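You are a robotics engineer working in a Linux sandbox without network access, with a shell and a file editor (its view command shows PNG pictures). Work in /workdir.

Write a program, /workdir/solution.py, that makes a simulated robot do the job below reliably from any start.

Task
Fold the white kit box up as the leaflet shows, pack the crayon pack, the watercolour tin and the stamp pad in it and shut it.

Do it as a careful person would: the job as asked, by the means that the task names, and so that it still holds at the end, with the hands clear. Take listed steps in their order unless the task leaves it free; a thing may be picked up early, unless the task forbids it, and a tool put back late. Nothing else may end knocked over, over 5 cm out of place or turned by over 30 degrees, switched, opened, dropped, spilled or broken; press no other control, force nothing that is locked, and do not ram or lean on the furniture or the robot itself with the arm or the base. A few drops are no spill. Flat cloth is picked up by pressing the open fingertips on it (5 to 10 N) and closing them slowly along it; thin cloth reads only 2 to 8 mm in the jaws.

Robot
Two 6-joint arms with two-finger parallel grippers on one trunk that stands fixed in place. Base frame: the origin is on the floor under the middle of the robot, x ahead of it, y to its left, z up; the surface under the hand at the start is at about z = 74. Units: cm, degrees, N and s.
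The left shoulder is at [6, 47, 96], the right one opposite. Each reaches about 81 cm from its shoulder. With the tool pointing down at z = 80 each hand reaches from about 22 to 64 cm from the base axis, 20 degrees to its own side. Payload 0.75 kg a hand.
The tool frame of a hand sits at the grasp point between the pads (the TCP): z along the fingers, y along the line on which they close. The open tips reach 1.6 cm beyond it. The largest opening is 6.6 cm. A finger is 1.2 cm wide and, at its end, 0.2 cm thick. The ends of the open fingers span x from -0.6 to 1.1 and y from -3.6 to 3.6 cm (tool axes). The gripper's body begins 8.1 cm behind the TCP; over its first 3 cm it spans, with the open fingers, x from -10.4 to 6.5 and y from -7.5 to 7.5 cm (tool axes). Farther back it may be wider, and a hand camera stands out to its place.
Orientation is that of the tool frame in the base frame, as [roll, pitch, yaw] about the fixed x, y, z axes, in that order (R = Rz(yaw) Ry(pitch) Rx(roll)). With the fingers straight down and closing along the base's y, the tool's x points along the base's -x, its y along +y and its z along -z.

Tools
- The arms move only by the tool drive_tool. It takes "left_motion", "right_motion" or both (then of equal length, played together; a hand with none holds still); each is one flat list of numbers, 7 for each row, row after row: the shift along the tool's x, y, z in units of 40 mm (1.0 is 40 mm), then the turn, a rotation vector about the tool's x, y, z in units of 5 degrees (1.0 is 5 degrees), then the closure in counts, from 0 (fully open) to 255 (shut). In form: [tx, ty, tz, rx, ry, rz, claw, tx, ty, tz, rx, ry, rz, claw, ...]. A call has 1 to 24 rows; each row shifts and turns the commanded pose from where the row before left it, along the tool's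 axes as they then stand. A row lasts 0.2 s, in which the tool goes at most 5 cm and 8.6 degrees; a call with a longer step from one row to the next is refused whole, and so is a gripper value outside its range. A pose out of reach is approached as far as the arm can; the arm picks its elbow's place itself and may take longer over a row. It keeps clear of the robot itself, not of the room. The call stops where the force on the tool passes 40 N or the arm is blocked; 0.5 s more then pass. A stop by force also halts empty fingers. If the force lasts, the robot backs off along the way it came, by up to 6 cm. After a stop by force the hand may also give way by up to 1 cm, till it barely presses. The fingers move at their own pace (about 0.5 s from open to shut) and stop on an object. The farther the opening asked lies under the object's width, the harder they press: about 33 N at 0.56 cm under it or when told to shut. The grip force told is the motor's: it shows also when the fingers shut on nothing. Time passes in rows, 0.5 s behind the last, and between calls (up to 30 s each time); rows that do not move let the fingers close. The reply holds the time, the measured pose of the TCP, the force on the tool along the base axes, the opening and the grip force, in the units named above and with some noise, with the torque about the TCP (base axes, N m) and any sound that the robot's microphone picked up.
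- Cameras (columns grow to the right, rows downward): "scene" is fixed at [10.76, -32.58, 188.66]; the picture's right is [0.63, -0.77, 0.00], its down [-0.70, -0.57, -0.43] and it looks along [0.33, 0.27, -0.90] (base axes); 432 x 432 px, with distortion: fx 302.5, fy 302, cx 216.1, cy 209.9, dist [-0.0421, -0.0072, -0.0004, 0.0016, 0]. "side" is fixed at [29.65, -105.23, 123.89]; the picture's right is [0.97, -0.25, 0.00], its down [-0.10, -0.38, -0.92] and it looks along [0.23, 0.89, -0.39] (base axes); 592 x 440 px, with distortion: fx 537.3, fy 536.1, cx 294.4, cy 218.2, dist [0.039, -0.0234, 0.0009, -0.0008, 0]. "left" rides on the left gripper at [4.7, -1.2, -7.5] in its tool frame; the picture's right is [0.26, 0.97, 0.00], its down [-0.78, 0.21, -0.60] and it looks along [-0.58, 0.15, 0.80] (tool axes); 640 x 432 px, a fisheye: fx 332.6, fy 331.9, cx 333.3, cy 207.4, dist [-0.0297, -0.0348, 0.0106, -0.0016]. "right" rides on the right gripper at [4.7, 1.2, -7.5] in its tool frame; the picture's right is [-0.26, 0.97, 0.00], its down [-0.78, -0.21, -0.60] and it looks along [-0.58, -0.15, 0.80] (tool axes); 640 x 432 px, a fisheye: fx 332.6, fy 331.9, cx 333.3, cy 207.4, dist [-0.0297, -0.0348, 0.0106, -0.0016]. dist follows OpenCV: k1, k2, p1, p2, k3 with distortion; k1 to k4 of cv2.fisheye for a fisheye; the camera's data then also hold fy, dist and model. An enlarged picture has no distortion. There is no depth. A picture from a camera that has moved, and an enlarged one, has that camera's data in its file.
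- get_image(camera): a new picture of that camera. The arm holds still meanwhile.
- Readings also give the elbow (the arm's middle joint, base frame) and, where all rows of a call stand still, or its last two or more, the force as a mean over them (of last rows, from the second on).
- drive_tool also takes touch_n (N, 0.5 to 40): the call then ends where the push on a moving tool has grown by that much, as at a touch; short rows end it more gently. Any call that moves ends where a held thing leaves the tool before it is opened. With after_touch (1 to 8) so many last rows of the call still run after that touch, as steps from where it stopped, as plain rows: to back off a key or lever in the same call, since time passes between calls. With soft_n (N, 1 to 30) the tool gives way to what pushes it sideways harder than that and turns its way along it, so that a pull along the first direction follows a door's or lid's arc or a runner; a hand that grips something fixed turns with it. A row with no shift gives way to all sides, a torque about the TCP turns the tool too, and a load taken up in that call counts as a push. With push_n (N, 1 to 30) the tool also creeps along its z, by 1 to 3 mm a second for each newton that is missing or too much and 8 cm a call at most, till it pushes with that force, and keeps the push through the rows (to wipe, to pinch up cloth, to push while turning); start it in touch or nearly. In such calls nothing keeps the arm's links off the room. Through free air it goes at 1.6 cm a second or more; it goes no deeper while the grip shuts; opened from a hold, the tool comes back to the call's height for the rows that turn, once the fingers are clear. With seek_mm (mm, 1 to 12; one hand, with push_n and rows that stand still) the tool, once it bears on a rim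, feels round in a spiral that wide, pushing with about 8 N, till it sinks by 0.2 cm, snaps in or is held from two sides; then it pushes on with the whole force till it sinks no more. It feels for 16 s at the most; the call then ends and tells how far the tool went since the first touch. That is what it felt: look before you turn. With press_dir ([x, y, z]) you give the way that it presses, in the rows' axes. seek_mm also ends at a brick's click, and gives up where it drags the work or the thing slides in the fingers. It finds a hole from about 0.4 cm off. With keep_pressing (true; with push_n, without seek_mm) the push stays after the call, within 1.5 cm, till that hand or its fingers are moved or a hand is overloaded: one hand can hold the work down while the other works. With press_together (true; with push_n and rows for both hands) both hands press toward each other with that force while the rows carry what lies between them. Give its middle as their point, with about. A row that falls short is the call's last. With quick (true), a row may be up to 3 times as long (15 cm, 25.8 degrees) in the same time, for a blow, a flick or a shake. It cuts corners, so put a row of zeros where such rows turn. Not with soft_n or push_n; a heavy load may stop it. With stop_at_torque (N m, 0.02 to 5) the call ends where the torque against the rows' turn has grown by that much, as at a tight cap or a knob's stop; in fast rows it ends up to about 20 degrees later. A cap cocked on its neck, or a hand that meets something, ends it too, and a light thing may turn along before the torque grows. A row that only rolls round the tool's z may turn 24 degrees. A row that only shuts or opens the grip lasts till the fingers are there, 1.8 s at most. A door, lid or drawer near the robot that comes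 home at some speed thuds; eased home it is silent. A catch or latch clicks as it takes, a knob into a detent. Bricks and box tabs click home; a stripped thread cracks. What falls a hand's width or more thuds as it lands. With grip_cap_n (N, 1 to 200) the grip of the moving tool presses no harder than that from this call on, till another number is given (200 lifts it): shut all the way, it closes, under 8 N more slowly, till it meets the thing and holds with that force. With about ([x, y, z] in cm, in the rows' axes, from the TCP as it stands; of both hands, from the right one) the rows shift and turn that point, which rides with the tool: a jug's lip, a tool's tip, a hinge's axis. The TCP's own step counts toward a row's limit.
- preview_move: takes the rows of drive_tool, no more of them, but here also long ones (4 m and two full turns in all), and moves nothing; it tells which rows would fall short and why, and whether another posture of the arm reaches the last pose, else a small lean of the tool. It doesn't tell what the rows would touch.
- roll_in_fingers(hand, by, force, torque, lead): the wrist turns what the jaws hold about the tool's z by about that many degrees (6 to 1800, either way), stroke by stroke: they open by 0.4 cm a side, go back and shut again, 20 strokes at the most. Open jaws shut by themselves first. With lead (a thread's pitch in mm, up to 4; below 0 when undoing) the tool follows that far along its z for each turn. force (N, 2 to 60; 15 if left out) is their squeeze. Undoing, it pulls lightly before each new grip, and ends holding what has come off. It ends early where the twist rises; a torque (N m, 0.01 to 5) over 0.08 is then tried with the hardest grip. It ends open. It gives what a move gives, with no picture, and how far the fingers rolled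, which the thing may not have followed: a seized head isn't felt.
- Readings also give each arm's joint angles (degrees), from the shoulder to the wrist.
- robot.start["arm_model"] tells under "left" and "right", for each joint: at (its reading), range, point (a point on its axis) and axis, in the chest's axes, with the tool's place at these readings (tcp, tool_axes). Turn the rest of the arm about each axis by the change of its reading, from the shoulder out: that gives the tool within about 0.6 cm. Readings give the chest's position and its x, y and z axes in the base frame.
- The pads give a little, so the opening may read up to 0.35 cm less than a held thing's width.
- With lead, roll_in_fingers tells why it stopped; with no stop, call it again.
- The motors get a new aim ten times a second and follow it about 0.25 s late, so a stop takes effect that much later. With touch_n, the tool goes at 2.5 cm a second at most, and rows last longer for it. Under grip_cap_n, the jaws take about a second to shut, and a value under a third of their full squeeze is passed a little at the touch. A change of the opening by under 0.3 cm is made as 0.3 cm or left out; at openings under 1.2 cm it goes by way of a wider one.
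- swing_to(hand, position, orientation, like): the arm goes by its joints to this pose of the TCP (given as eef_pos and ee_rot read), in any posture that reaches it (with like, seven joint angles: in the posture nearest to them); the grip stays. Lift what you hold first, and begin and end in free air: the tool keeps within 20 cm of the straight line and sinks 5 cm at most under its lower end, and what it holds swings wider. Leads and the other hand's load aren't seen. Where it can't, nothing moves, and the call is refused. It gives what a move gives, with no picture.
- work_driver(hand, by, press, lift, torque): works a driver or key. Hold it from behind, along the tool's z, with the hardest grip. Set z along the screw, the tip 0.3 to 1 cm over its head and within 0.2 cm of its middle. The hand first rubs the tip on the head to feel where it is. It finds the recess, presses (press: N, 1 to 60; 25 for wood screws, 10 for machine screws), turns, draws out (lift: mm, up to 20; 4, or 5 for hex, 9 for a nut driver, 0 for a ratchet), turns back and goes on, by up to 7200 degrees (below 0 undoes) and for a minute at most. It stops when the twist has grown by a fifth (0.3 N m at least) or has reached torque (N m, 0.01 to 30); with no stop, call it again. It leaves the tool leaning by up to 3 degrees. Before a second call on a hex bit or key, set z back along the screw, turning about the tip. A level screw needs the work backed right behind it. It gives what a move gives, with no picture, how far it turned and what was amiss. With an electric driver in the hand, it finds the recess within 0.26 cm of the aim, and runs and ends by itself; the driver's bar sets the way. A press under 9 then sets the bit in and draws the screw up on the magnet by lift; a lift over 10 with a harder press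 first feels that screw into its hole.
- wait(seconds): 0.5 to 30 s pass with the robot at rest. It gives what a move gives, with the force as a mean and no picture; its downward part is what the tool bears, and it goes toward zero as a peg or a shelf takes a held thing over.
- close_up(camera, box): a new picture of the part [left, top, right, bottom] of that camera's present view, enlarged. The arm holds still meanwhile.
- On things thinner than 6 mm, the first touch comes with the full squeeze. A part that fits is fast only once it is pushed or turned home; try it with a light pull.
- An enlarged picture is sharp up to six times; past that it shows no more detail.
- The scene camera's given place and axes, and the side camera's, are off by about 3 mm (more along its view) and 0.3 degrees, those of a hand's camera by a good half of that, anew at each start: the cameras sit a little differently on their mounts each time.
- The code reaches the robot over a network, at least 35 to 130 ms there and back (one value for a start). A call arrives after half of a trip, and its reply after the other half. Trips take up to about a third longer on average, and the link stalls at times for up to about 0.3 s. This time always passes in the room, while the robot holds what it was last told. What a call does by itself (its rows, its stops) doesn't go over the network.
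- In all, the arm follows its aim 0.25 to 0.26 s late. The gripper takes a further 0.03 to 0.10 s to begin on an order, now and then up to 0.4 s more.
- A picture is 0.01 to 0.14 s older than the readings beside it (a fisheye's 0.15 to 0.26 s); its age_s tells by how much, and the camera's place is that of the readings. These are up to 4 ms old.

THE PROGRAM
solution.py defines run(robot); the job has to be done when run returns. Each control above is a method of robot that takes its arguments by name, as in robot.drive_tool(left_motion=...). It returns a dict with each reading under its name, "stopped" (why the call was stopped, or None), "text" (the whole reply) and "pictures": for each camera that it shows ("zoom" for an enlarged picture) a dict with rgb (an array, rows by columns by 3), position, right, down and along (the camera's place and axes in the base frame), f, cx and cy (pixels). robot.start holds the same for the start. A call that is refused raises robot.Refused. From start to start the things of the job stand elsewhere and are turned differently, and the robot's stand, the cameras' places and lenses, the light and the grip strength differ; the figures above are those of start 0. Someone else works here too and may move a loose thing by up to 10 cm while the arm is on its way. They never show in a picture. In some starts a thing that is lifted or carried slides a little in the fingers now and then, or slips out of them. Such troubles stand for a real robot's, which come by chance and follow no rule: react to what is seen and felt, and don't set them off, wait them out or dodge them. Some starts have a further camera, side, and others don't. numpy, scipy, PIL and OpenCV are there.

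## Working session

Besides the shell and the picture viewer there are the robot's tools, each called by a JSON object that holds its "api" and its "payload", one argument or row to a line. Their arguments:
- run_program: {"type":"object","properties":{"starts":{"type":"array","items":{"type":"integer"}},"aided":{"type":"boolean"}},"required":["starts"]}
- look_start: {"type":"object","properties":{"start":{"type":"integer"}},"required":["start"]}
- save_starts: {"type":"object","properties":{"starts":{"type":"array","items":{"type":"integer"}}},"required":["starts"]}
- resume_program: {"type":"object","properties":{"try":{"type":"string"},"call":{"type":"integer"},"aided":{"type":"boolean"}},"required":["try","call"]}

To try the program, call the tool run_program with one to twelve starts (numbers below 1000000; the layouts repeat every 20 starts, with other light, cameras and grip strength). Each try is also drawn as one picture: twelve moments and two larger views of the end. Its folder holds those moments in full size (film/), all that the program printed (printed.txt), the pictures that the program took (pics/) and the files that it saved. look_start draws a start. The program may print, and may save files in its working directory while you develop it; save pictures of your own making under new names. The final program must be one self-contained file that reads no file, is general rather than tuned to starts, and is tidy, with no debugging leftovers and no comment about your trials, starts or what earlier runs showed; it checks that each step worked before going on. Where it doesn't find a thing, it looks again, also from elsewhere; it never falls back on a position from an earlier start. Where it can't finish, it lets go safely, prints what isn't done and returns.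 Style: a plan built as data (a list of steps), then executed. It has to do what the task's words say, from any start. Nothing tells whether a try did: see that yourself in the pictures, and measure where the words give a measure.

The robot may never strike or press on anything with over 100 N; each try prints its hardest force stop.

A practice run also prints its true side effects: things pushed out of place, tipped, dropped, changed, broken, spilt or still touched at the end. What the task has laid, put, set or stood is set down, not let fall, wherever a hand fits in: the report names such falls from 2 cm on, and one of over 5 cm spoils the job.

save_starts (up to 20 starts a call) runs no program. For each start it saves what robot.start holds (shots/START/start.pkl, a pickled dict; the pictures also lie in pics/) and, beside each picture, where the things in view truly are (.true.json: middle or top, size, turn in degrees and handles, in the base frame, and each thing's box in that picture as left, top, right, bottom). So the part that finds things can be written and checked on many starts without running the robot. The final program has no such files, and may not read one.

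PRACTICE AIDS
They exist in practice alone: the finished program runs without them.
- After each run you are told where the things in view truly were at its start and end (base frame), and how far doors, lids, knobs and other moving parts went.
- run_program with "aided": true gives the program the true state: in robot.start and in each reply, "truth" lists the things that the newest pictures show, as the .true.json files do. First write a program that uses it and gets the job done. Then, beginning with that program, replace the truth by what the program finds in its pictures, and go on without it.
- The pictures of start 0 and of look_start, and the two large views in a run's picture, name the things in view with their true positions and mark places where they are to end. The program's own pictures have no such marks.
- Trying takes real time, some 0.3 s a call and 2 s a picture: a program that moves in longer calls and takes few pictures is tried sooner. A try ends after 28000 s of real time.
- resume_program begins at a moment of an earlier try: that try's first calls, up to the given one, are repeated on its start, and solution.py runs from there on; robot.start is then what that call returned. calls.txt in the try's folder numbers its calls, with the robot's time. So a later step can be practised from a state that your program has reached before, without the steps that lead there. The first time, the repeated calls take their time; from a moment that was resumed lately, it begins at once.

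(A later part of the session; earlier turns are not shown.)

```bash
cd /workdir; cat dev/dry2.py; cat dev/hook.py; cat o.sh
```

```text
"""offline dry run of solution.py (truth build): python3 dev/dry2.py START ; V=1 prints all"""
import sys,os,pickle,json,re,time,importlib.util,numpy as np
from scipy.spatial.transform import Rotation as Rot
spec=importlib.util.spec_from_file_location('sol','/workdir/solution.py'); S=importlib.util.module_from_spec(spec); spec.loader.exec_module(S)
JIT=int(os.environ.get('JIT',0))
class Fake:
    class Refused(Exception): pass
    def __init__(s,n):
        s.start=pickle.load(open(f'/workdir/shots/{n}/start.pkl','rb'))
        T={t['name'].replace('white kit box ',''):t for t in json.load(open(f'/workdir/shots/{n}/pics/000_scene.true.json'))['things']}
        s.box=S.from_truth(T,list(T)); s.truth=T
        s.r={k:v for k,v in s.start.items() if k!='pictures'}
        if S.RESUME: s.r=pickle.load(open(S.RESUME[0]+'/marks.pkl','rb'))[S.RESUME[1]]['readings']
        s.r['text']=''; s.r['stopped']=None; s.n=0; s.worst={}; s.cap=200
    def see(s,expected,lost,job):
        if lost: return s.box
        who=sys._getframe(2).f_code.co_name
        if who!='dry_step' or not JIT: return expected
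        r=np.random.default_rng([JIT,s.n]); a=np.array(list(expected.angles.values()))
        return expected.changed(np.r_[r.normal(0,.8,2),0,0,0,r.normal(0,3),r.normal(0,4,14)*(a>6)*(np.arange(14)!=1)*(1 if a[0]<80 else np.isin(np.arange(14),[3,4,5,9,13]))])
    def put(s,h):
        a=s.job.arms.arm[h]; q=a.q; p,R=S.forward(h,q)[:2]; r=s.r=dict(s.r)
        r[h+'_eef_pos']=list(p); r[h+'_ee_rot']=list(Rot.from_matrix(R).as_euler('xyz',degrees=True)); r[h+'_joint angles']=list(np.insert(q,2,0)); r[h+'_width']=max(a.opening,5.1 if h=='left' and s.cap<100 else 0.3)
    def drive_tool(s,**k):
        s.cap=k.get('grip_cap_n',s.cap); s.n+=1; s.r['t']+=0.5+0.2*max(len(k.get(h+'_motion',[])) for h in S.HANDS)/7
        for h in S.HANDS:
            if h+'_motion' in k:
                for row in np.reshape(k[h+'_motion'],(-1,7)): assert np.linalg.norm(row[:3])<=1.25 and np.linalg.norm(row[3:6])<=1.72,row
                s.put(h)
        return s.r
    def swing_to(s,hand,like,**k): s.job.arms.arm[hand].q=np.delete(like,2); s.put(hand); return s.r
    def wait(s,seconds): s.r['t']+=seconds; return s.r
    def close_up(s,**k): return {'pictures':{'zoom':None}}
    def get_image(s,camera): return {'pictures':{camera:None}}
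f=Fake(sys.argv[1]); init=S.Job.__init__
def grab(j,r): init(j,r); f.job=j
S.Job.__init__=grab; play=S.Arms.play
def check(a,tracks,**o):
    who=[x.function for x in __import__('inspect').stack()[1:5] if x.function not in('move','go')][:2]
    n=len(next(iter(tracks.values()))); w={}
    for i in range(n):
        P={h:S.Pose(*S.forward(h,tracks[h][i][0])[:2],tracks[h][i][1]) if h in tracks else a.pose(h) for h in S.HANDS}
        w['arms']=min(w.get('arms',9),S.arms_gap(P)-1.5)
        for h in tracks:
            w[h+' room']=min(w.get(h+' room',9),S.room_gap(S.hand_points(h,P[h]),S.KEEP_OUT[:3] if 'pack' in who else S.KEEP_OUT)-0.5); w[h+' ease']=min(w.get(h+' ease',9),S.track_ease(np.array([tracks[h][i][0]]))-0.5)
            w[h+' table']=min(w.get(h+' table',9),S.hand_points(h,P[h],S.BODY_ONLY)[:,2].min()-74.7)
    bad={k:round(float(v),1) for k,v in w.items() if v<0}
    if bad: print('  CLOSE',who,bad)
    return play(a,tracks,**o)
S.Arms.play=check
def dry_step(job,step):
    if step.place: S.bring(job,step.place,4.5)
    step.action(job,**step.settings)
    if step.action is S.roll_over: job.box=job.box.folded(front=90,top=82,inner=97)
    job.see(); print('   ->',S.brief(job.box),round(f.r['t'])); return True
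S.carry_out=dry_step
choose=S.first_easy
def told(options,ease,enough=0.6):
    options=list(options); o=choose(options,ease,enough); e=ease(o); i=[id(x) for x in options].index(id(o))
    if e<enough or (i and isinstance(o,S.Grip)): print('  CHOICE',sys._getframe(2).f_code.co_name,i,tuple(o) if isinstance(o,S.Grip) else '',round(float(e),2),'first',round(float(ease(options[0])),2))
    return o
S.first_easy=told
os.chdir('/workdir/tmp'); S.run(f)
print('\n'.join(l[:200] for l in open('out.txt').read().split('\n') if os.environ.get('V') or not l.startswith('== mark')))


# ================================================================ development hook
import sys, pickle, traceback, os, time
np.set_printoptions(suppress=True, linewidth=200, precision=2)
TRUTH = {'right side': ('near', (-12.06, 0), (-9.4, 0)), 'left side': ('far', (12.06, 0), (9.4, 0)),
         'right front ear': ('near front ear', (-12.05, 10.76), (-12.12, 7.82)), 'right back ear': ('near back ear', (-12.05, -10.76), (-12.12, -7.82)),
         'left front ear': ('far front ear', (12.05, 10.76), (12.12, 7.82)), 'left back ear': ('far back ear', (12.05, -10.76), (12.12, -7.82)),
         'front wall': ('front', (0, 10.82), (0, 8.15)), 'wall top': ('top', (0, 13.8), (0, 13.46)), 'inner wall': ('inner', (0, 16.74), (0, 14.12)),
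         'back wall': ('back', (0, -10.82), (0, -8.15)), 'lid': ('lid', (0, -21.14), (0, -13.47)),
         'right lid wing': ('near wing', (-11, -21.47), (-8.95, -21.15)), 'left lid wing': ('far wing', (11, -21.47), (8.95, -21.15))}
SHORT = {n: ''.join(w[0] for w in n.split()).upper() if ' ' in n else n for n in CREASES}


def from_truth(truth, fresh, expected=None):
    a = {**(expected.angles if expected else {}), **{(TRUTH[n][0] if n in TRUTH else 'flap'): t['now'] for n, t in truth.items() if 'now' in t and n in fresh}}
    m = Box([0, 0, 0], np.eye(3), a); A = []; B = []
    def chain(k): return k == 'base' or (any(TRUTH.get(n, [0])[0] == k for n in fresh) and chain(BLANK.panels[k].parent))
    for n in fresh:
        t = truth[n]
        if n == 'white kit box' and 'centre' in t and t.get('size', [0, 0, 0])[2] < 0.5: A.append(np.zeros(3)); B.append(t['centre'])
        if n in TRUTH:
            k, ce, pv = TRUTH[n]
            if chain(BLANK.panels[k].parent) and 'pivot' in t: A.append(m.point(k, *pv)); B.append(t['pivot'])
            if chain(k) and 'centre' in t: A.append(m.point(k, *ce)); B.append(t['centre'])
    if len(A) < 3: return None
    A = np.array(A); B = np.array(B, float)
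    R = Rotation.align_vectors(B - B.mean(0), A - A.mean(0))[0].as_matrix()
    return Box(B.mean(0) - R @ A.mean(0), R, a)


def brief(b, o=None):
    return (f"{np.round(b.middle, 1)} th {b.heading:.0f} up {np.round(np.degrees(np.arcsin(b.axes[2, :2])))} "
            + ' '.join(f'{SHORT[k]}={v:.0f}' for k, v in b.angles.items() if abs(v - (o.angles[k] if o else 0)) > 1.9))


class Spy:
    """counts calls and gathers the truth"""
    def __init__(s, robot):
        s.robot, s.start, s.Refused = robot, robot.start, robot.Refused
        s.n, s.truth, s.fresh, s.shots, s.t = 0, {}, [], [], 0
    def __getattr__(s, tool):
        def call(**k):
            try: r = getattr(s.robot, tool)(**k)
            except s.Refused as e: print('  REFUSED', tool, str(e)[:200]); raise
            s.n += 1; s.t = r.get('t', s.t)
            if tool in ('get_image', 'close_up'):
                p = dict(next(iter(r['pictures'].values()))); name = f"v{s.n:04d}_{k['camera']}.png"
                if PICTURES: cv2.imwrite(name, p['rgb'][..., ::-1])
                p['rgb'] = name; s.shots.append((k['camera'], p, k.get('box')))
                for t in r.get('truth') or []:
                    n = t['name'].replace('white kit box ', ''); s.truth[n] = t
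                    if n not in s.fresh: s.fresh.append(n)
            else:
                s.fresh, s.shots = [], []
                extra = [l for l in r['text'].split('\n') if not re.match(r'(t:|left_|right_|chest|left joints|right joints|stops so far|$)', l)]
                if extra: print(f'  [{s.n}] TXT', ' | '.join(extra)[:200])
            return r
        return call


def hands_line(job, box):
    out = ''
    for h in HANDS:
        r = job.arms.reached(h)
        if hand_gap(h, r, box.points()) < 1.5:
            out += f" | {h[0].upper()} {np.round(box.local(r.tip), 1)} e{np.round(box.axes.T @ (r.tip - job.arms.pose(h).tip), 1)} F{np.round(box.axes.T @ job.arms.readings[h + '_force']).astype(int)} w{job.arms.width(h)}"
    return out


LOG = []
_see = Job.see


def shoot(job, box, hands):
    for cam in ('scene', 'side'):
        c = job.arms.robot.cams.get(cam)
        if c is None: continue
        P = box.points() if box else np.array([[25, -40, 74], [65, 20, 74], [25, 40, 74], [65, -40, 74.]])
        d = P - c['position']; q = np.c_[d @ c['right'], d @ c['down']] / (d @ c['along'])[:, None] * c['f'] + [c['cx'], c['cy']]
        m = 5 * c['f'] / (d @ c['along']).mean(); H, W = c['rgb'].shape[:2]
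        lo, hi = np.clip(q.min(0) - m, 0, [W, H]), np.clip(q.max(0) + m, 0, [W, H])
        job.arms.robot.close_up(camera=cam, box=[int(x) for x in (*lo, *hi)])
    for h in hands: job.arms.robot.get_image(camera=h)


def entry(job, **more):
    spy = job.arms.robot
    LOG.append(dict(n=spy.n, step=STATE['step'], shots=list(spy.shots), truth=dict(spy.truth), fresh=list(spy.fresh), joints={h: job.arms.read_joints(h) for h in HANDS},
                    error={h: job.arms.arm[h].error.copy() for h in HANDS}, grips=[tuple(g) for g in job.grips.values()],
                    readings={k: v for k, v in job.arms.readings.items() if k not in ('pictures', 'truth', 'arm_model')}, **more))
    spy.shots = []


plain = lambda b: b and (b.middle, b.axes, b.angles)
SHOWN = [None]


def dev_see(job, expected=None, hands=(), lost=False):
    spy = job.arms.robot; expected = expected or job.box
    if type(spy.robot).__name__ == 'Fake':
        job.box = spy.robot.see(expected, lost, job); return job.box
    failure, before = None, freeze({k: v for k, v in vars(job.eyes).items() if k in ('errors', 'covariance', 'box', 'white')})
    try: _see(job, expected, hands, lost)
    except Setback as e: failure = e
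    true = from_truth(spy.truth, spy.fresh, job.box) if spy.truth else None
    if MODE == 'truth' and true: job.box, failure = true, None
    caller = sys._getframe(1).f_code.co_name; shown = true or job.box; F = job.eyes.last[0]
    line = f'[{spy.n}] {spy.t:.0f}s {caller}: {brief(shown, SHOWN[0])}{hands_line(job, job.box)}'
    if true:
        bad = {SHORT[k]: round(job.box.angles[k] - v) for k, v in true.angles.items() if abs(job.box.angles[k] - v) > 6}
        off, turn = job.box.middle - true.middle, angle_between(job.box.axes, true.axes)
        if bad or np.linalg.norm(off) > 0.9 or turn > 3: line += f" ## off {np.round(off, 1)} {turn:.0f}d {' '.join(f'{k}{v:+d}' for k, v in bad.items())}"
    if failure or F.found.sum() < 0.72 * F.seen.sum(): line += f" ## {'LOST' if failure else 'weak'} {F.found.sum():.0f}/{F.seen.sum():.0f}"
    print(line, flush=True); SHOWN[0] = shown
    entry(job, caller=caller, hands=list(hands), lost=lost, true=plain(true), expected=plain(expected), found=plain(job.box), eyes=before)
    if failure: raise failure
    return job.box


_find = Job.find


def goods_truth(goods, t):
    return block(goods).placed(*t['centre'][:2], t['yaw'], t['centre'][2] - goods.size[2] / 2 - TABLE - CARD / 2)


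def dev_find(job, goods, expected=None, hands=(), spread=GOODS_SPREAD):
    spy = job.arms.robot
    if type(spy.robot).__name__ == 'Fake':
        job.lying[goods] = expected or goods_truth(goods, spy.robot.truth[goods.name]); return job.lying[goods]
    failure, before = None, freeze({k: v for k, v in vars(job.eyes).items() if k in ('errors', 'covariance', 'box', 'white')})
    try: _find(job, goods, expected, hands, spread)
    except Setback as e: failure = e
    t = spy.truth.get(goods.name); true = t and goods_truth(goods, t); F = job.eyes.last[0]; got = F.state
    print(f'[{spy.n}] {spy.t:.0f}s {goods.name}: {np.round(got.middle, 1)} {got.heading:.0f} in box {np.round(job.box.local(got.middle), 1)} {F.found.sum():.0f}/{F.seen.sum():.0f} views {len(spy.shots)}', 'LOST' if failure else '',
          f'tilt {t["tilt"]} fresh {goods.name in spy.fresh} off {np.round(got.middle - true.middle, 1)} {wrap(2 * (got.heading - true.heading)) / 2:.0f}' if t else '', f'w{job.arms.width(LEFT)}', flush=True)
    entry(job, caller='find', goods=goods.name, hands=list(hands), true=plain(job.box), expected=plain(expected), found=plain(got), eyes=before)
    if failure: raise failure
    return job.lying[goods]


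Job.see, Job.find = dev_see, dev_find
STATE = {'step': 0}


def freeze(x):
    if isinstance(x, Box): return ('Box', x.middle, x.axes, x.angles, next((tuple(g) for g in (TIN, CRAYONS, PAD) if block(g).shape is x.shape), None))
    if isinstance(x, (Pose, Grip)): return (type(x).__name__, *x)
    if isinstance(x, dict): return {(('Goods', *k) if isinstance(k, Goods) else k): freeze(v) for k, v in x.items()}
    return x.copy() if isinstance(x, np.ndarray) else x


def thaw(x):
    if isinstance(x, tuple) and x and isinstance(x[0], str):
        if x[0] == 'Box': return Box(*x[1:4], block(Goods(*x[4])).shape if x[4] else BLANK)
        if x[0] in ('Pose', 'Goods', 'Grip'): return globals()[x[0]](*x[1:])
    if isinstance(x, dict): return {thaw(k): thaw(v) for k, v in x.items()}
    return x


def mark(job, key):
    spy = job.arms.robot
    MARKS[key] = pickle.loads(pickle.dumps(dict(n=spy.n, truth=spy.truth, cams=spy.cams, arm={h: freeze(vars(a)) for h, a in job.arms.arm.items()}, clicks=job.arms.clicks,
                      readings={k: v for k, v in job.arms.readings.items() if k not in ('pictures', 'truth')},
                      job=freeze({k: v for k, v in vars(job).items() if k not in ('arms', 'eyes')}), eyes=freeze({k: v for k, v in vars(job.eyes).items() if k not in ('arms', 'last', 'fixed')}))))
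    print(f'== mark {key} call {spy.n} t {spy.t:.0f}', flush=True)


MARKS = {}


def where():
    tb = sys.exc_info()[2]
    while tb.tb_next: tb = tb.tb_next
    L = tb.tb_frame.f_locals
    print('   ', {k: (np.round(v[-1]) if k == 'q' and v is not None and np.ndim(v) == 2 else v) for k, v in L.items() if k in ('q', 'joints', 'hand', 'needed')}, L['best'][0] if 'best' in L else '')


def run(robot):
    old = sys.stdout; sys.stdout = open('out.txt', 'w'); spy = Spy(robot); t0 = time.time()
    try:
        first = 0
        if RESUME and (robot.start['t'] > 0 or type(robot).__name__ == 'Fake'):
            MARKS.update(pickle.load(open(RESUME[0] + '/marks.pkl', 'rb'))); s = MARKS[RESUME[1]]
            spy.start = {**s['readings'], 'pictures': s['cams']}; job = Job(spy)
            spy.n, spy.truth, spy.cams, job.arms.clicks = s['n'], s['truth'], s['cams'], s['clicks']
            for h in HANDS: vars(job.arms.arm[h]).update(thaw(s['arm'][h]))
            vars(job).update(thaw(s['job'])); vars(job.eyes).update(thaw(s['eyes']))
            for k in [k for k, v in MARKS.items() if v['n'] > s['n']]: del MARKS[k]
            first = RESUME[1] if isinstance(RESUME[1], int) else len(PLAN)
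        else:
            spy.cams = {k: v for k, v in robot.start['pictures'].items() if k in ('scene', 'side')}
            job = Job(spy); start(job)
        for number in range(first, min(len(PLAN), LAST)):
            STATE['step'] = number; mark(job, number); print('==', PLAN[number].name)
            if not carry_out(job, PLAN[number]):
                print('NOT DONE', PLAN[number].name); break
        else:
            if first < min(len(PLAN), LAST): mark(job, min(len(PLAN), LAST))
            if 'extra' in globals(): extra(job)
        print('END', brief(job.box), 'real', round(time.time() - t0))
    except Exception:
        traceback.print_exc(file=sys.stdout, limit=-4); where()
    finally:
        pickle.dump(MARKS, open('marks.pkl', 'wb')); pickle.dump(LOG, open('log.pkl', 'wb'))
        sys.stdout.close(); sys.stdout = old
#!/bin/bash
# out.txt of the newest run (all its starts), or of runs matching $1
n=${1:-$(ls /workdir/runs | tail -1 | cut -c1-3)}; for d in /workdir/runs/$n*/; do echo "#### $d"; cut -c1-${W:-210} $d/out.txt | tail -${T:-1000}; done
```

```bash
cd /workdir; cat src/a_geometry.py src/b_box.py
```

```text
"""Fold the kit box, pack the three goods in it and shut it.

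Lengths are in cm, angles in degrees, forces in N. The file holds, in this order: the geometry
of the robot and of the box, the vision, the arm control, the steps and the plan.
"""
import itertools
import re
from collections import namedtuple
from functools import lru_cache

import cv2
import numpy as np
from scipy.spatial import ConvexHull
from scipy.spatial.transform import Rotation


class Setback(Exception):
    """A step did not go as planned; the hands let go and it is tried afresh."""


# ---------------------------------------------------------------- basic geometry

X, Y, Z = np.eye(3)
TABLE = 74.0
LEFT, RIGHT = HANDS = ("left", "right")


def unit(vector):
    return np.asarray(vector, float) / np.linalg.norm(vector)


def from_rotvec(radians):
    return cv2.Rodrigues(np.asarray(radians, float))[0]


def to_rotvec(matrix):
    return Rotation.from_matrix(matrix).as_rotvec()


def rot(axis, degrees):
    return from_rotvec(unit(axis) * np.radians(degrees))


def wrap(degrees):
    return (degrees + 180) % 360 - 180


def angle_between(first, second):
    return np.degrees(np.linalg.norm(to_rotvec(first.T @ second)))


def corners(xs, ys, zs):
    return np.array(list(itertools.product(xs, ys, zs)), float)


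def along(start, end, spacing):
    """Points from start to end, both included, at most `spacing` apart."""
    return np.linspace(start, end, int(np.linalg.norm(np.subtract(end, start)) / spacing) + 2)


# ---------------------------------------------------------------- the robot

OPEN = 6.6
TIP = np.array([0.3, 0.0, 1.6])
SHOULDER = {LEFT: np.array([6.0, 47.0, 96.0]), RIGHT: np.array([6.0, -47.0, 96.0])}
MIRROR = {LEFT: -1, RIGHT: 1}
UPPER_ARM, ELBOW_BEND, FOREARM, HAND = 30.594, 11.31, 30.0, 20.0
JOINT_MIN = np.array([-175, -104, 2, -175, -105, -175])
JOINT_MAX = np.array([175, 70, 178, 175, 126, 175])
FINGER = np.vstack([corners([-0.2, 0.85], [0, 0.2], [1.6]), corners([-2.6, 1.9], [0, 1.9], [-3.2]),
                    corners([3.1], [0.4, 2.7], [-5.0, -6.5]), corners([-3.7], [0, 2.7], [-6.5, -8.2]),
                    corners([1.5], [0, 2.7], [-8.2])])


class Pose(namedtuple("Pose", "p R opening")):
    """Place and axes of a tool, and the opening of its jaws."""

    @property
    def tip(self):
        return self.p + self.R @ TIP

    def shifted(self, by):
        return self._replace(p=self.p + by)

    def backed(self, distance):
        return self.shifted(-distance * self.R[:, 2])

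    def opened(self, opening):
        return self._replace(opening=opening)

    def toward(self, other, share):
        turn = from_rotvec(to_rotvec(self.R.T @ other.R) * share)
        return Pose(self.p + (other.p - self.p) * share, self.R @ turn,
                    self.opening + (other.opening - self.opening) * share)


def tool_at(point, axes, opening=0.0, spot=TIP):
    """The pose that puts a spot of the tool, by default the fingertips' middle, at a point."""
    return Pose(np.asarray(point, float) - axes @ spot, axes, opening)


def tool_axes(pointing, closing):
    z = unit(pointing)
    y = unit(closing - z * (closing @ z))
    return np.column_stack([np.cross(y, z), y, z])


def aim(heading, dip, roll=0):
    """Axes of a tool pointing `dip` below a heading; at roll 0 its jaws close level."""
    return rot(Z, heading) @ rot(Y, 90 + dip) @ rot(Z, roll)


def forward(hand, q):
    """TCP, tool axes, wrist and elbow at the six joint angles q."""
    sign = MIRROR[hand]
    waist = rot(Z, sign * q[0])
    elbow = SHOULDER[hand] + waist @ rot(Y, q[1] + ELBOW_BEND)[:, 2] * UPPER_ARM
    forearm = waist @ rot(Y, q[1] + q[2])
    wrist = elbow + forearm[:, 2] * FOREARM
    axes = forearm @ rot(Z, sign * q[3]) @ rot(Y, q[4]) @ rot(Z, sign * q[5])
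    return wrist + axes[:, 2] * HAND, axes, wrist, elbow


def postures(hand, pose):
    """The two sets of joint angles that give a pose (none beyond reach), limits not heeded."""
    sign = MIRROR[hand]
    wrist = pose.p - pose.R[:, 2] * HAND - SHOULDER[hand]
    cosine = (wrist @ wrist - UPPER_ARM ** 2 - FOREARM ** 2) / (2 * UPPER_ARM * FOREARM)
    if cosine > 1:
        return []
    bend = np.arccos(cosine)
    lean = (np.arctan2(np.hypot(wrist[0], wrist[1]), wrist[2])
            - np.arctan2(FOREARM * np.sin(bend), UPPER_ARM + FOREARM * np.cos(bend)))
    heading, lean, bend = np.degrees([np.arctan2(wrist[1], wrist[0]), lean, bend])
    m = (rot(Z, heading) @ rot(Y, lean + bend)).T @ pose.R
    roll, pitch, spin = np.degrees([np.arctan2(m[1, 2], m[0, 2]), np.arccos(np.clip(m[2, 2], -1, 1)),
                                    np.arctan2(m[2, 1], -m[2, 0])])
    arm = [sign * heading, lean - ELBOW_BEND, bend + ELBOW_BEND]
    return [np.array(arm + [sign * roll, pitch, sign * spin]),
            np.array(arm + [wrap(sign * roll + 180), -pitch, wrap(sign * spin + 180)])]


def follow(hand, way, q):
    """Joint angles along a way that is begun near q, or None where it is out of reach."""
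    track = []
    for pose in way:
        choices = [q + wrap(choice - q) for choice in postures(hand, pose) if choice[4] * q[4] > 0]
        if not choices:
            return None
        q = choices[0]
        track.append(q)
    return np.array(track)


def jacobian(hand, q):
    """Metres that the TCP goes for each radian of each joint."""
    here = forward(hand, q)[0]
    return np.column_stack([forward(hand, q + step)[0] - here for step in np.eye(6) * 0.01]) / np.radians(1)


Solid = namedtuple("Solid", "planes points")


def solid(vertices):
    hull = ConvexHull(vertices)
    edges = {tuple(sorted(pair)) for face in hull.simplices for pair in itertools.combinations(face, 2)}
    points = np.vstack([along(vertices[a], vertices[b], 1.2) for a, b in edges])
    return Solid(np.unique(hull.equations.round(4), axis=0), np.unique(points.round(1), axis=0))


@lru_cache(maxsize=None)
def hand_solids(hand, opening):
    """Convex parts of a hand in its tool frame: the two fingers, then the body and the cameras."""
    finger = FINGER + [0, opening / 2, 0]
    camera = 1.2 * MIRROR[hand]
    return [solid(part) for part in (
        finger, finger * [1, -1, 1],
        corners([-3.2, 1.6], [-7.5, 7.5], [-7.2, -10.6]),
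        corners([-3.2, 3.2], [-3.0, 3.0], [-10.6, -23.0]),
        corners([-11.2, -6.3], [-2.2, 2.2], [-9.8, -14.0]),
        corners([3.9, 6.4], [camera - 1.1, camera + 1.1], [-7.2, -9.6]))]


WHOLE_HAND, BODY_ONLY = slice(None), slice(2, None)


def hand_points(hand, pose, parts=WHOLE_HAND):
    solids = hand_solids(hand, round(pose.opening * 4) / 4)[parts]
    return np.vstack([part.points for part in solids]) @ pose.R.T + pose.p


def hand_gap(hand, pose, points, parts=WHOLE_HAND):
    """About how far the nearest of some points is from a hand; negative inside it."""
    local = (points - pose.p) @ pose.R
    return min((local @ part.planes[:, :3].T + part.planes[:, 3]).max(1).min()
               for part in hand_solids(hand, round(pose.opening * 4) / 4)[parts])


def forearm_points(hand, pose):
    choices = postures(hand, pose)
    return along(*forward(hand, choices[0])[2:], 3.0) if choices else pose.p[None]


def arms_gap(poses):
    """Room between the two arms."""
    gaps = []
    for hand, other in (HANDS, HANDS[::-1]):
        gaps.append(hand_gap(hand, poses[hand], hand_points(other, poses[other])))
        gaps.append(hand_gap(hand, poses[hand], forearm_points(other, poses[other])) - 3.0)
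    return min(gaps)


# Lower and upper corners of the space that hands and box stay out of: the robot's stand, and
# the back and the left end of the table, where other things are kept.
STAND = ([-40, -70, 81.5], [18, 70, 83.3])
BACK_OF_TABLE = [([64, -18, 70], [95, 22, 85]), ([64, -60, 70], [95, -17, 98])]
LEFT_END = ([26, 21, 70], [66, 45, 76.6])
KEEP_OUT = [STAND, *BACK_OF_TABLE, LEFT_END]


def room_gap(points, zones=KEEP_OUT):
    return min(np.maximum(low - points, points - high).max(1).min() for low, high in zones)


# ---------------------------------------------------------------- the box
# The flat blank has axes u and v: the base lies at the origin, the front wall toward +v, the lid
# toward -v, the "near" side toward -u. Every other panel hangs on its parent by a crease.

CARD = 0.27
Panel = namedtuple("Panel", "parent pivot axis outline")


def mirrored(half):
    return half + [(-u, v) for u, v in half[::-1]]


def blank_panels():
    panels = {
        "base": Panel(None, (0, 0), (1, 0), mirrored([(9.4, -8.15), (9.4, 8.15)])),
        "front": Panel("base", (0, 8.15), (1, 0), mirrored([(9.4, 8.15), (9.4, 13.46)])),
        "top": Panel("front", (0, 13.46), (1, 0), mirrored([(9.1, 13.46), (9.1, 14.12)])),
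        "inner": Panel("top", (0, 14.12), (1, 0), mirrored([(9.1, 14.12), (8.87, 19.3)])),
        "back": Panel("base", (0, -8.15), (-1, 0), mirrored([(9.3, -8.15), (9.3, -13.47)])),
        "lid": Panel("back", (0, -13.47), (-1, 0), mirrored([(8.95, -13.47), (8.95, -28.75)])),
        "flap": Panel("lid", (0, -28.75), (-1, 0), mirrored([(8.56, -28.75), (7.3, -33.42)]))}
    side = [(9.4, -7.85), (14.72, -7.85), (14.72, 7.85), (9.4, 7.85)]
    ear = [(9.65, 7.82), (14.54, 7.82), (14.54, 11.8), (13.5, 13.86), (9.65, 13.86)]
    wing = [(8.95, -14.0), (10.7, -14.9), (12.1, -16.5), (13.5, -19.1), (13.5, -26.35), (8.95, -28.1)]
    for name, s in (("near", -1), ("far", 1)):
        panels[name] = Panel("base", (9.4 * s, 0), (0, -s), [(u * s, v) for u, v in side])
        for end, t in (("front", 1), ("back", -1)):
            panels[f"{name} {end} ear"] = Panel(name, (0, 7.82 * t), (t, 0), [(u * s, v * t) for u, v in ear])
        panels[f"{name} wing"] = Panel("lid", (8.95 * s, 0), (0, -s), [(u * s, v) for u, v in wing])
    return panels


class Shape:
    """Flat convex panels joined by creases. Their borders are cut into stretches for the eyes to find."""

    def __init__(self, panels, thickness):
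        self.panels, self.thickness, self.names = panels, thickness, list(panels)
        self.rims = np.zeros((len(panels), 6, 3))  # the half planes that bound each panel
        self.points, stretches = {}, []
        for index, (name, panel) in enumerate(panels.items()):
            ring, rim_points = np.array([(u, v, 0.0) for u, v in panel.outline]), []
            for side, (a, b) in enumerate(zip(ring, np.roll(ring, -1, 0))):
                outward = unit(np.cross(b - a, Z))
                outward *= np.sign(outward @ (a - ring.mean(0)))
                self.rims[index, side] = *outward[:2], -outward @ a
                count = round(np.linalg.norm(b - a) / 3.2 + 0.15)
                stretches += [(index, outward, a + np.outer((i + np.linspace(0.12, 0.88, 5)) / count, b - a))
                              for i in range(count)]
                rim_points.append(along(a, b, 1.0)[:-1])
            grid = corners(*(along(low, high, 1.8) for low, high in zip(ring.min(0)[:2], ring.max(0))), [0])
            self.points[name] = np.vstack([*rim_points, grid[self.contain(grid)[index]]])
        self.owner, self.outward, self.stretches = map(np.array, zip(*stretches))
        self.joined = self.contain(self.stretches[:, 2] + 0.05 * self.outward) | (thickness == 0)
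        self.carried = np.array([[self.hangs_on(name, crease) for crease in self.names[1:]] for name in self.names])

    def contain(self, points):
        """For each panel, which points of the flat layout lie on it."""
        return (points[..., :2] @ self.rims[:, :, :2].transpose(0, 2, 1) + self.rims[:, None, :, 2] <= 0).all(-1)

    def hangs_on(self, name, crease):
        return name is not None and (name == crease or self.hangs_on(self.panels[name].parent, crease))


BLANK = Shape(blank_panels(), CARD)
CREASES = BLANK.names[1:]
WINGS, FRONT_EARS, BACK_EARS = ([f"near {part}", f"far {part}"] for part in ("wing", "front ear", "back ear"))


def side_of(panel):
    return -1 if panel.startswith("near") else 1


class Box:
    """A state of the box, or of one of the goods: middle and axes of its base, and the angle of every crease."""

    def __init__(self, middle, axes, angles=None, shape=BLANK):
        self.middle, self.axes, self.shape = np.array(middle, float), axes, shape
        self.angles = {**dict.fromkeys(shape.names[1:], 0.0), **(angles or {})}
        self.frames = {"base": (axes, self.middle)}

    def __call__(self, u, v, z=0.0):
        return self.point("base", u, v, z)

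    @property
    def heading(self):
        return np.degrees(np.arctan2(self.axes[1, 0], self.axes[0, 0]))

    @property
    def place(self):
        return self.middle[0], self.middle[1], self.heading

    def frame(self, name):
        """Axes and origin that take flat coordinates on a panel into the room."""
        if name not in self.frames:
            panel = self.shape.panels[name]
            axes, origin = self.frame(panel.parent)
            turn, pivot = rot([*panel.axis, 0], self.angles[name]), np.array([*panel.pivot, 0.0])
            self.frames[name] = axes @ turn, origin + axes @ (pivot - turn @ pivot)
        return self.frames[name]

    def point(self, name, u, v, z=0.0):
        axes, origin = self.frame(name)
        return origin + axes @ [u, v, z]

    def local(self, point, name="base"):
        axes, origin = self.frame(name)
        return (point - origin) @ axes

    def direction(self, u, v, z=0.0):
        return self.axes @ [u, v, z]

    def points(self, names=None):
        return np.vstack([self.shape.points[name] @ self.frame(name)[0].T + self.frame(name)[1]
                          for name in names or self.shape.names])

    def folded(self, angles=None, **more):
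        return Box(self.middle, self.axes, {**self.angles, **(angles or {}), **more}, self.shape)

    def placed(self, x, y, heading, lift=0.0):
        return Box([x, y, TABLE + CARD / 2 + lift], rot(Z, heading), self.angles, self.shape)

    def turned(self, axis, degrees, about):
        turn = rot(axis, degrees)
        return Box(about + turn @ (self.middle - about), turn @ self.axes, self.angles, self.shape)

    def changed(self, by):
        """The state after a change of its middle, of its axes and of the creases' angles, as one vector."""
        return Box(self.middle + by[:3], from_rotvec(np.radians(by[3:6])) @ self.axes,
                   {name: angle + more for (name, angle), more in zip(self.angles.items(), by[6:])}, self.shape)

    def change_to(self, other):
        return np.r_[other.middle - self.middle, np.degrees(to_rotvec(other.axes @ self.axes.T)),
                     [other.angles[name] - angle for name, angle in self.angles.items()]]

    def toward(self, other, share):
        return self.changed(self.change_to(other) * share)

    def until(self, other, count):
        """The states that lead from this one to another."""
        return [self.toward(other, (i + 1) / count) for i in range(count)]


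FLAT = Box([0, 0, TABLE + CARD / 2], np.eye(3))


def tipped_back(box, degrees):
    """The tray turned up about the back crease, while the back wall and the lid stay where they are."""
    return box.folded(back=box.angles["back"] + degrees).turned(box.direction(1, 0), degrees, box(0, -8.15))


# ---------------------------------------------------------------- the goods

Goods = namedtuple("Goods", "name size hue")
CRAYONS = Goods("crayon pack", (9.6, 5.2, 1.6), 50)
TIN = Goods("watercolour tin", (11.2, 5.0, 1.7), 220)
PAD = Goods("stamp pad", (7.8, 5.2, 1.8), 356)


@lru_cache(maxsize=None)
def block(goods):
    """One of the goods as a shut box at the origin, with its length along u."""
    u, v, height = goods.size[0] / 2, goods.size[1] / 2, goods.size[2]
    panels = {"base": Panel(None, (0, 0), (1, 0), mirrored([(u, -v), (u, v)]))}
    for s in (-1, 1):
        panels[f"side {s}"] = Panel("base", (0, s * v), (s, 0), mirrored([(u, s * v), (u, s * (v + height))]))
        panels[f"end {s}"] = Panel("base", (s * u, 0), (0, -s), [(s * a, b) for b, a in mirrored([(v, u), (v, u + height)])])
    panels["top"] = Panel("side 1", (0, v + height), (1, 0), mirrored([(u, v + height), (u, 3 * v + height)]))
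    return Box([0, 0, 0], np.eye(3), dict.fromkeys(list(panels)[1:], 90.0), Shape(panels, 0))
```

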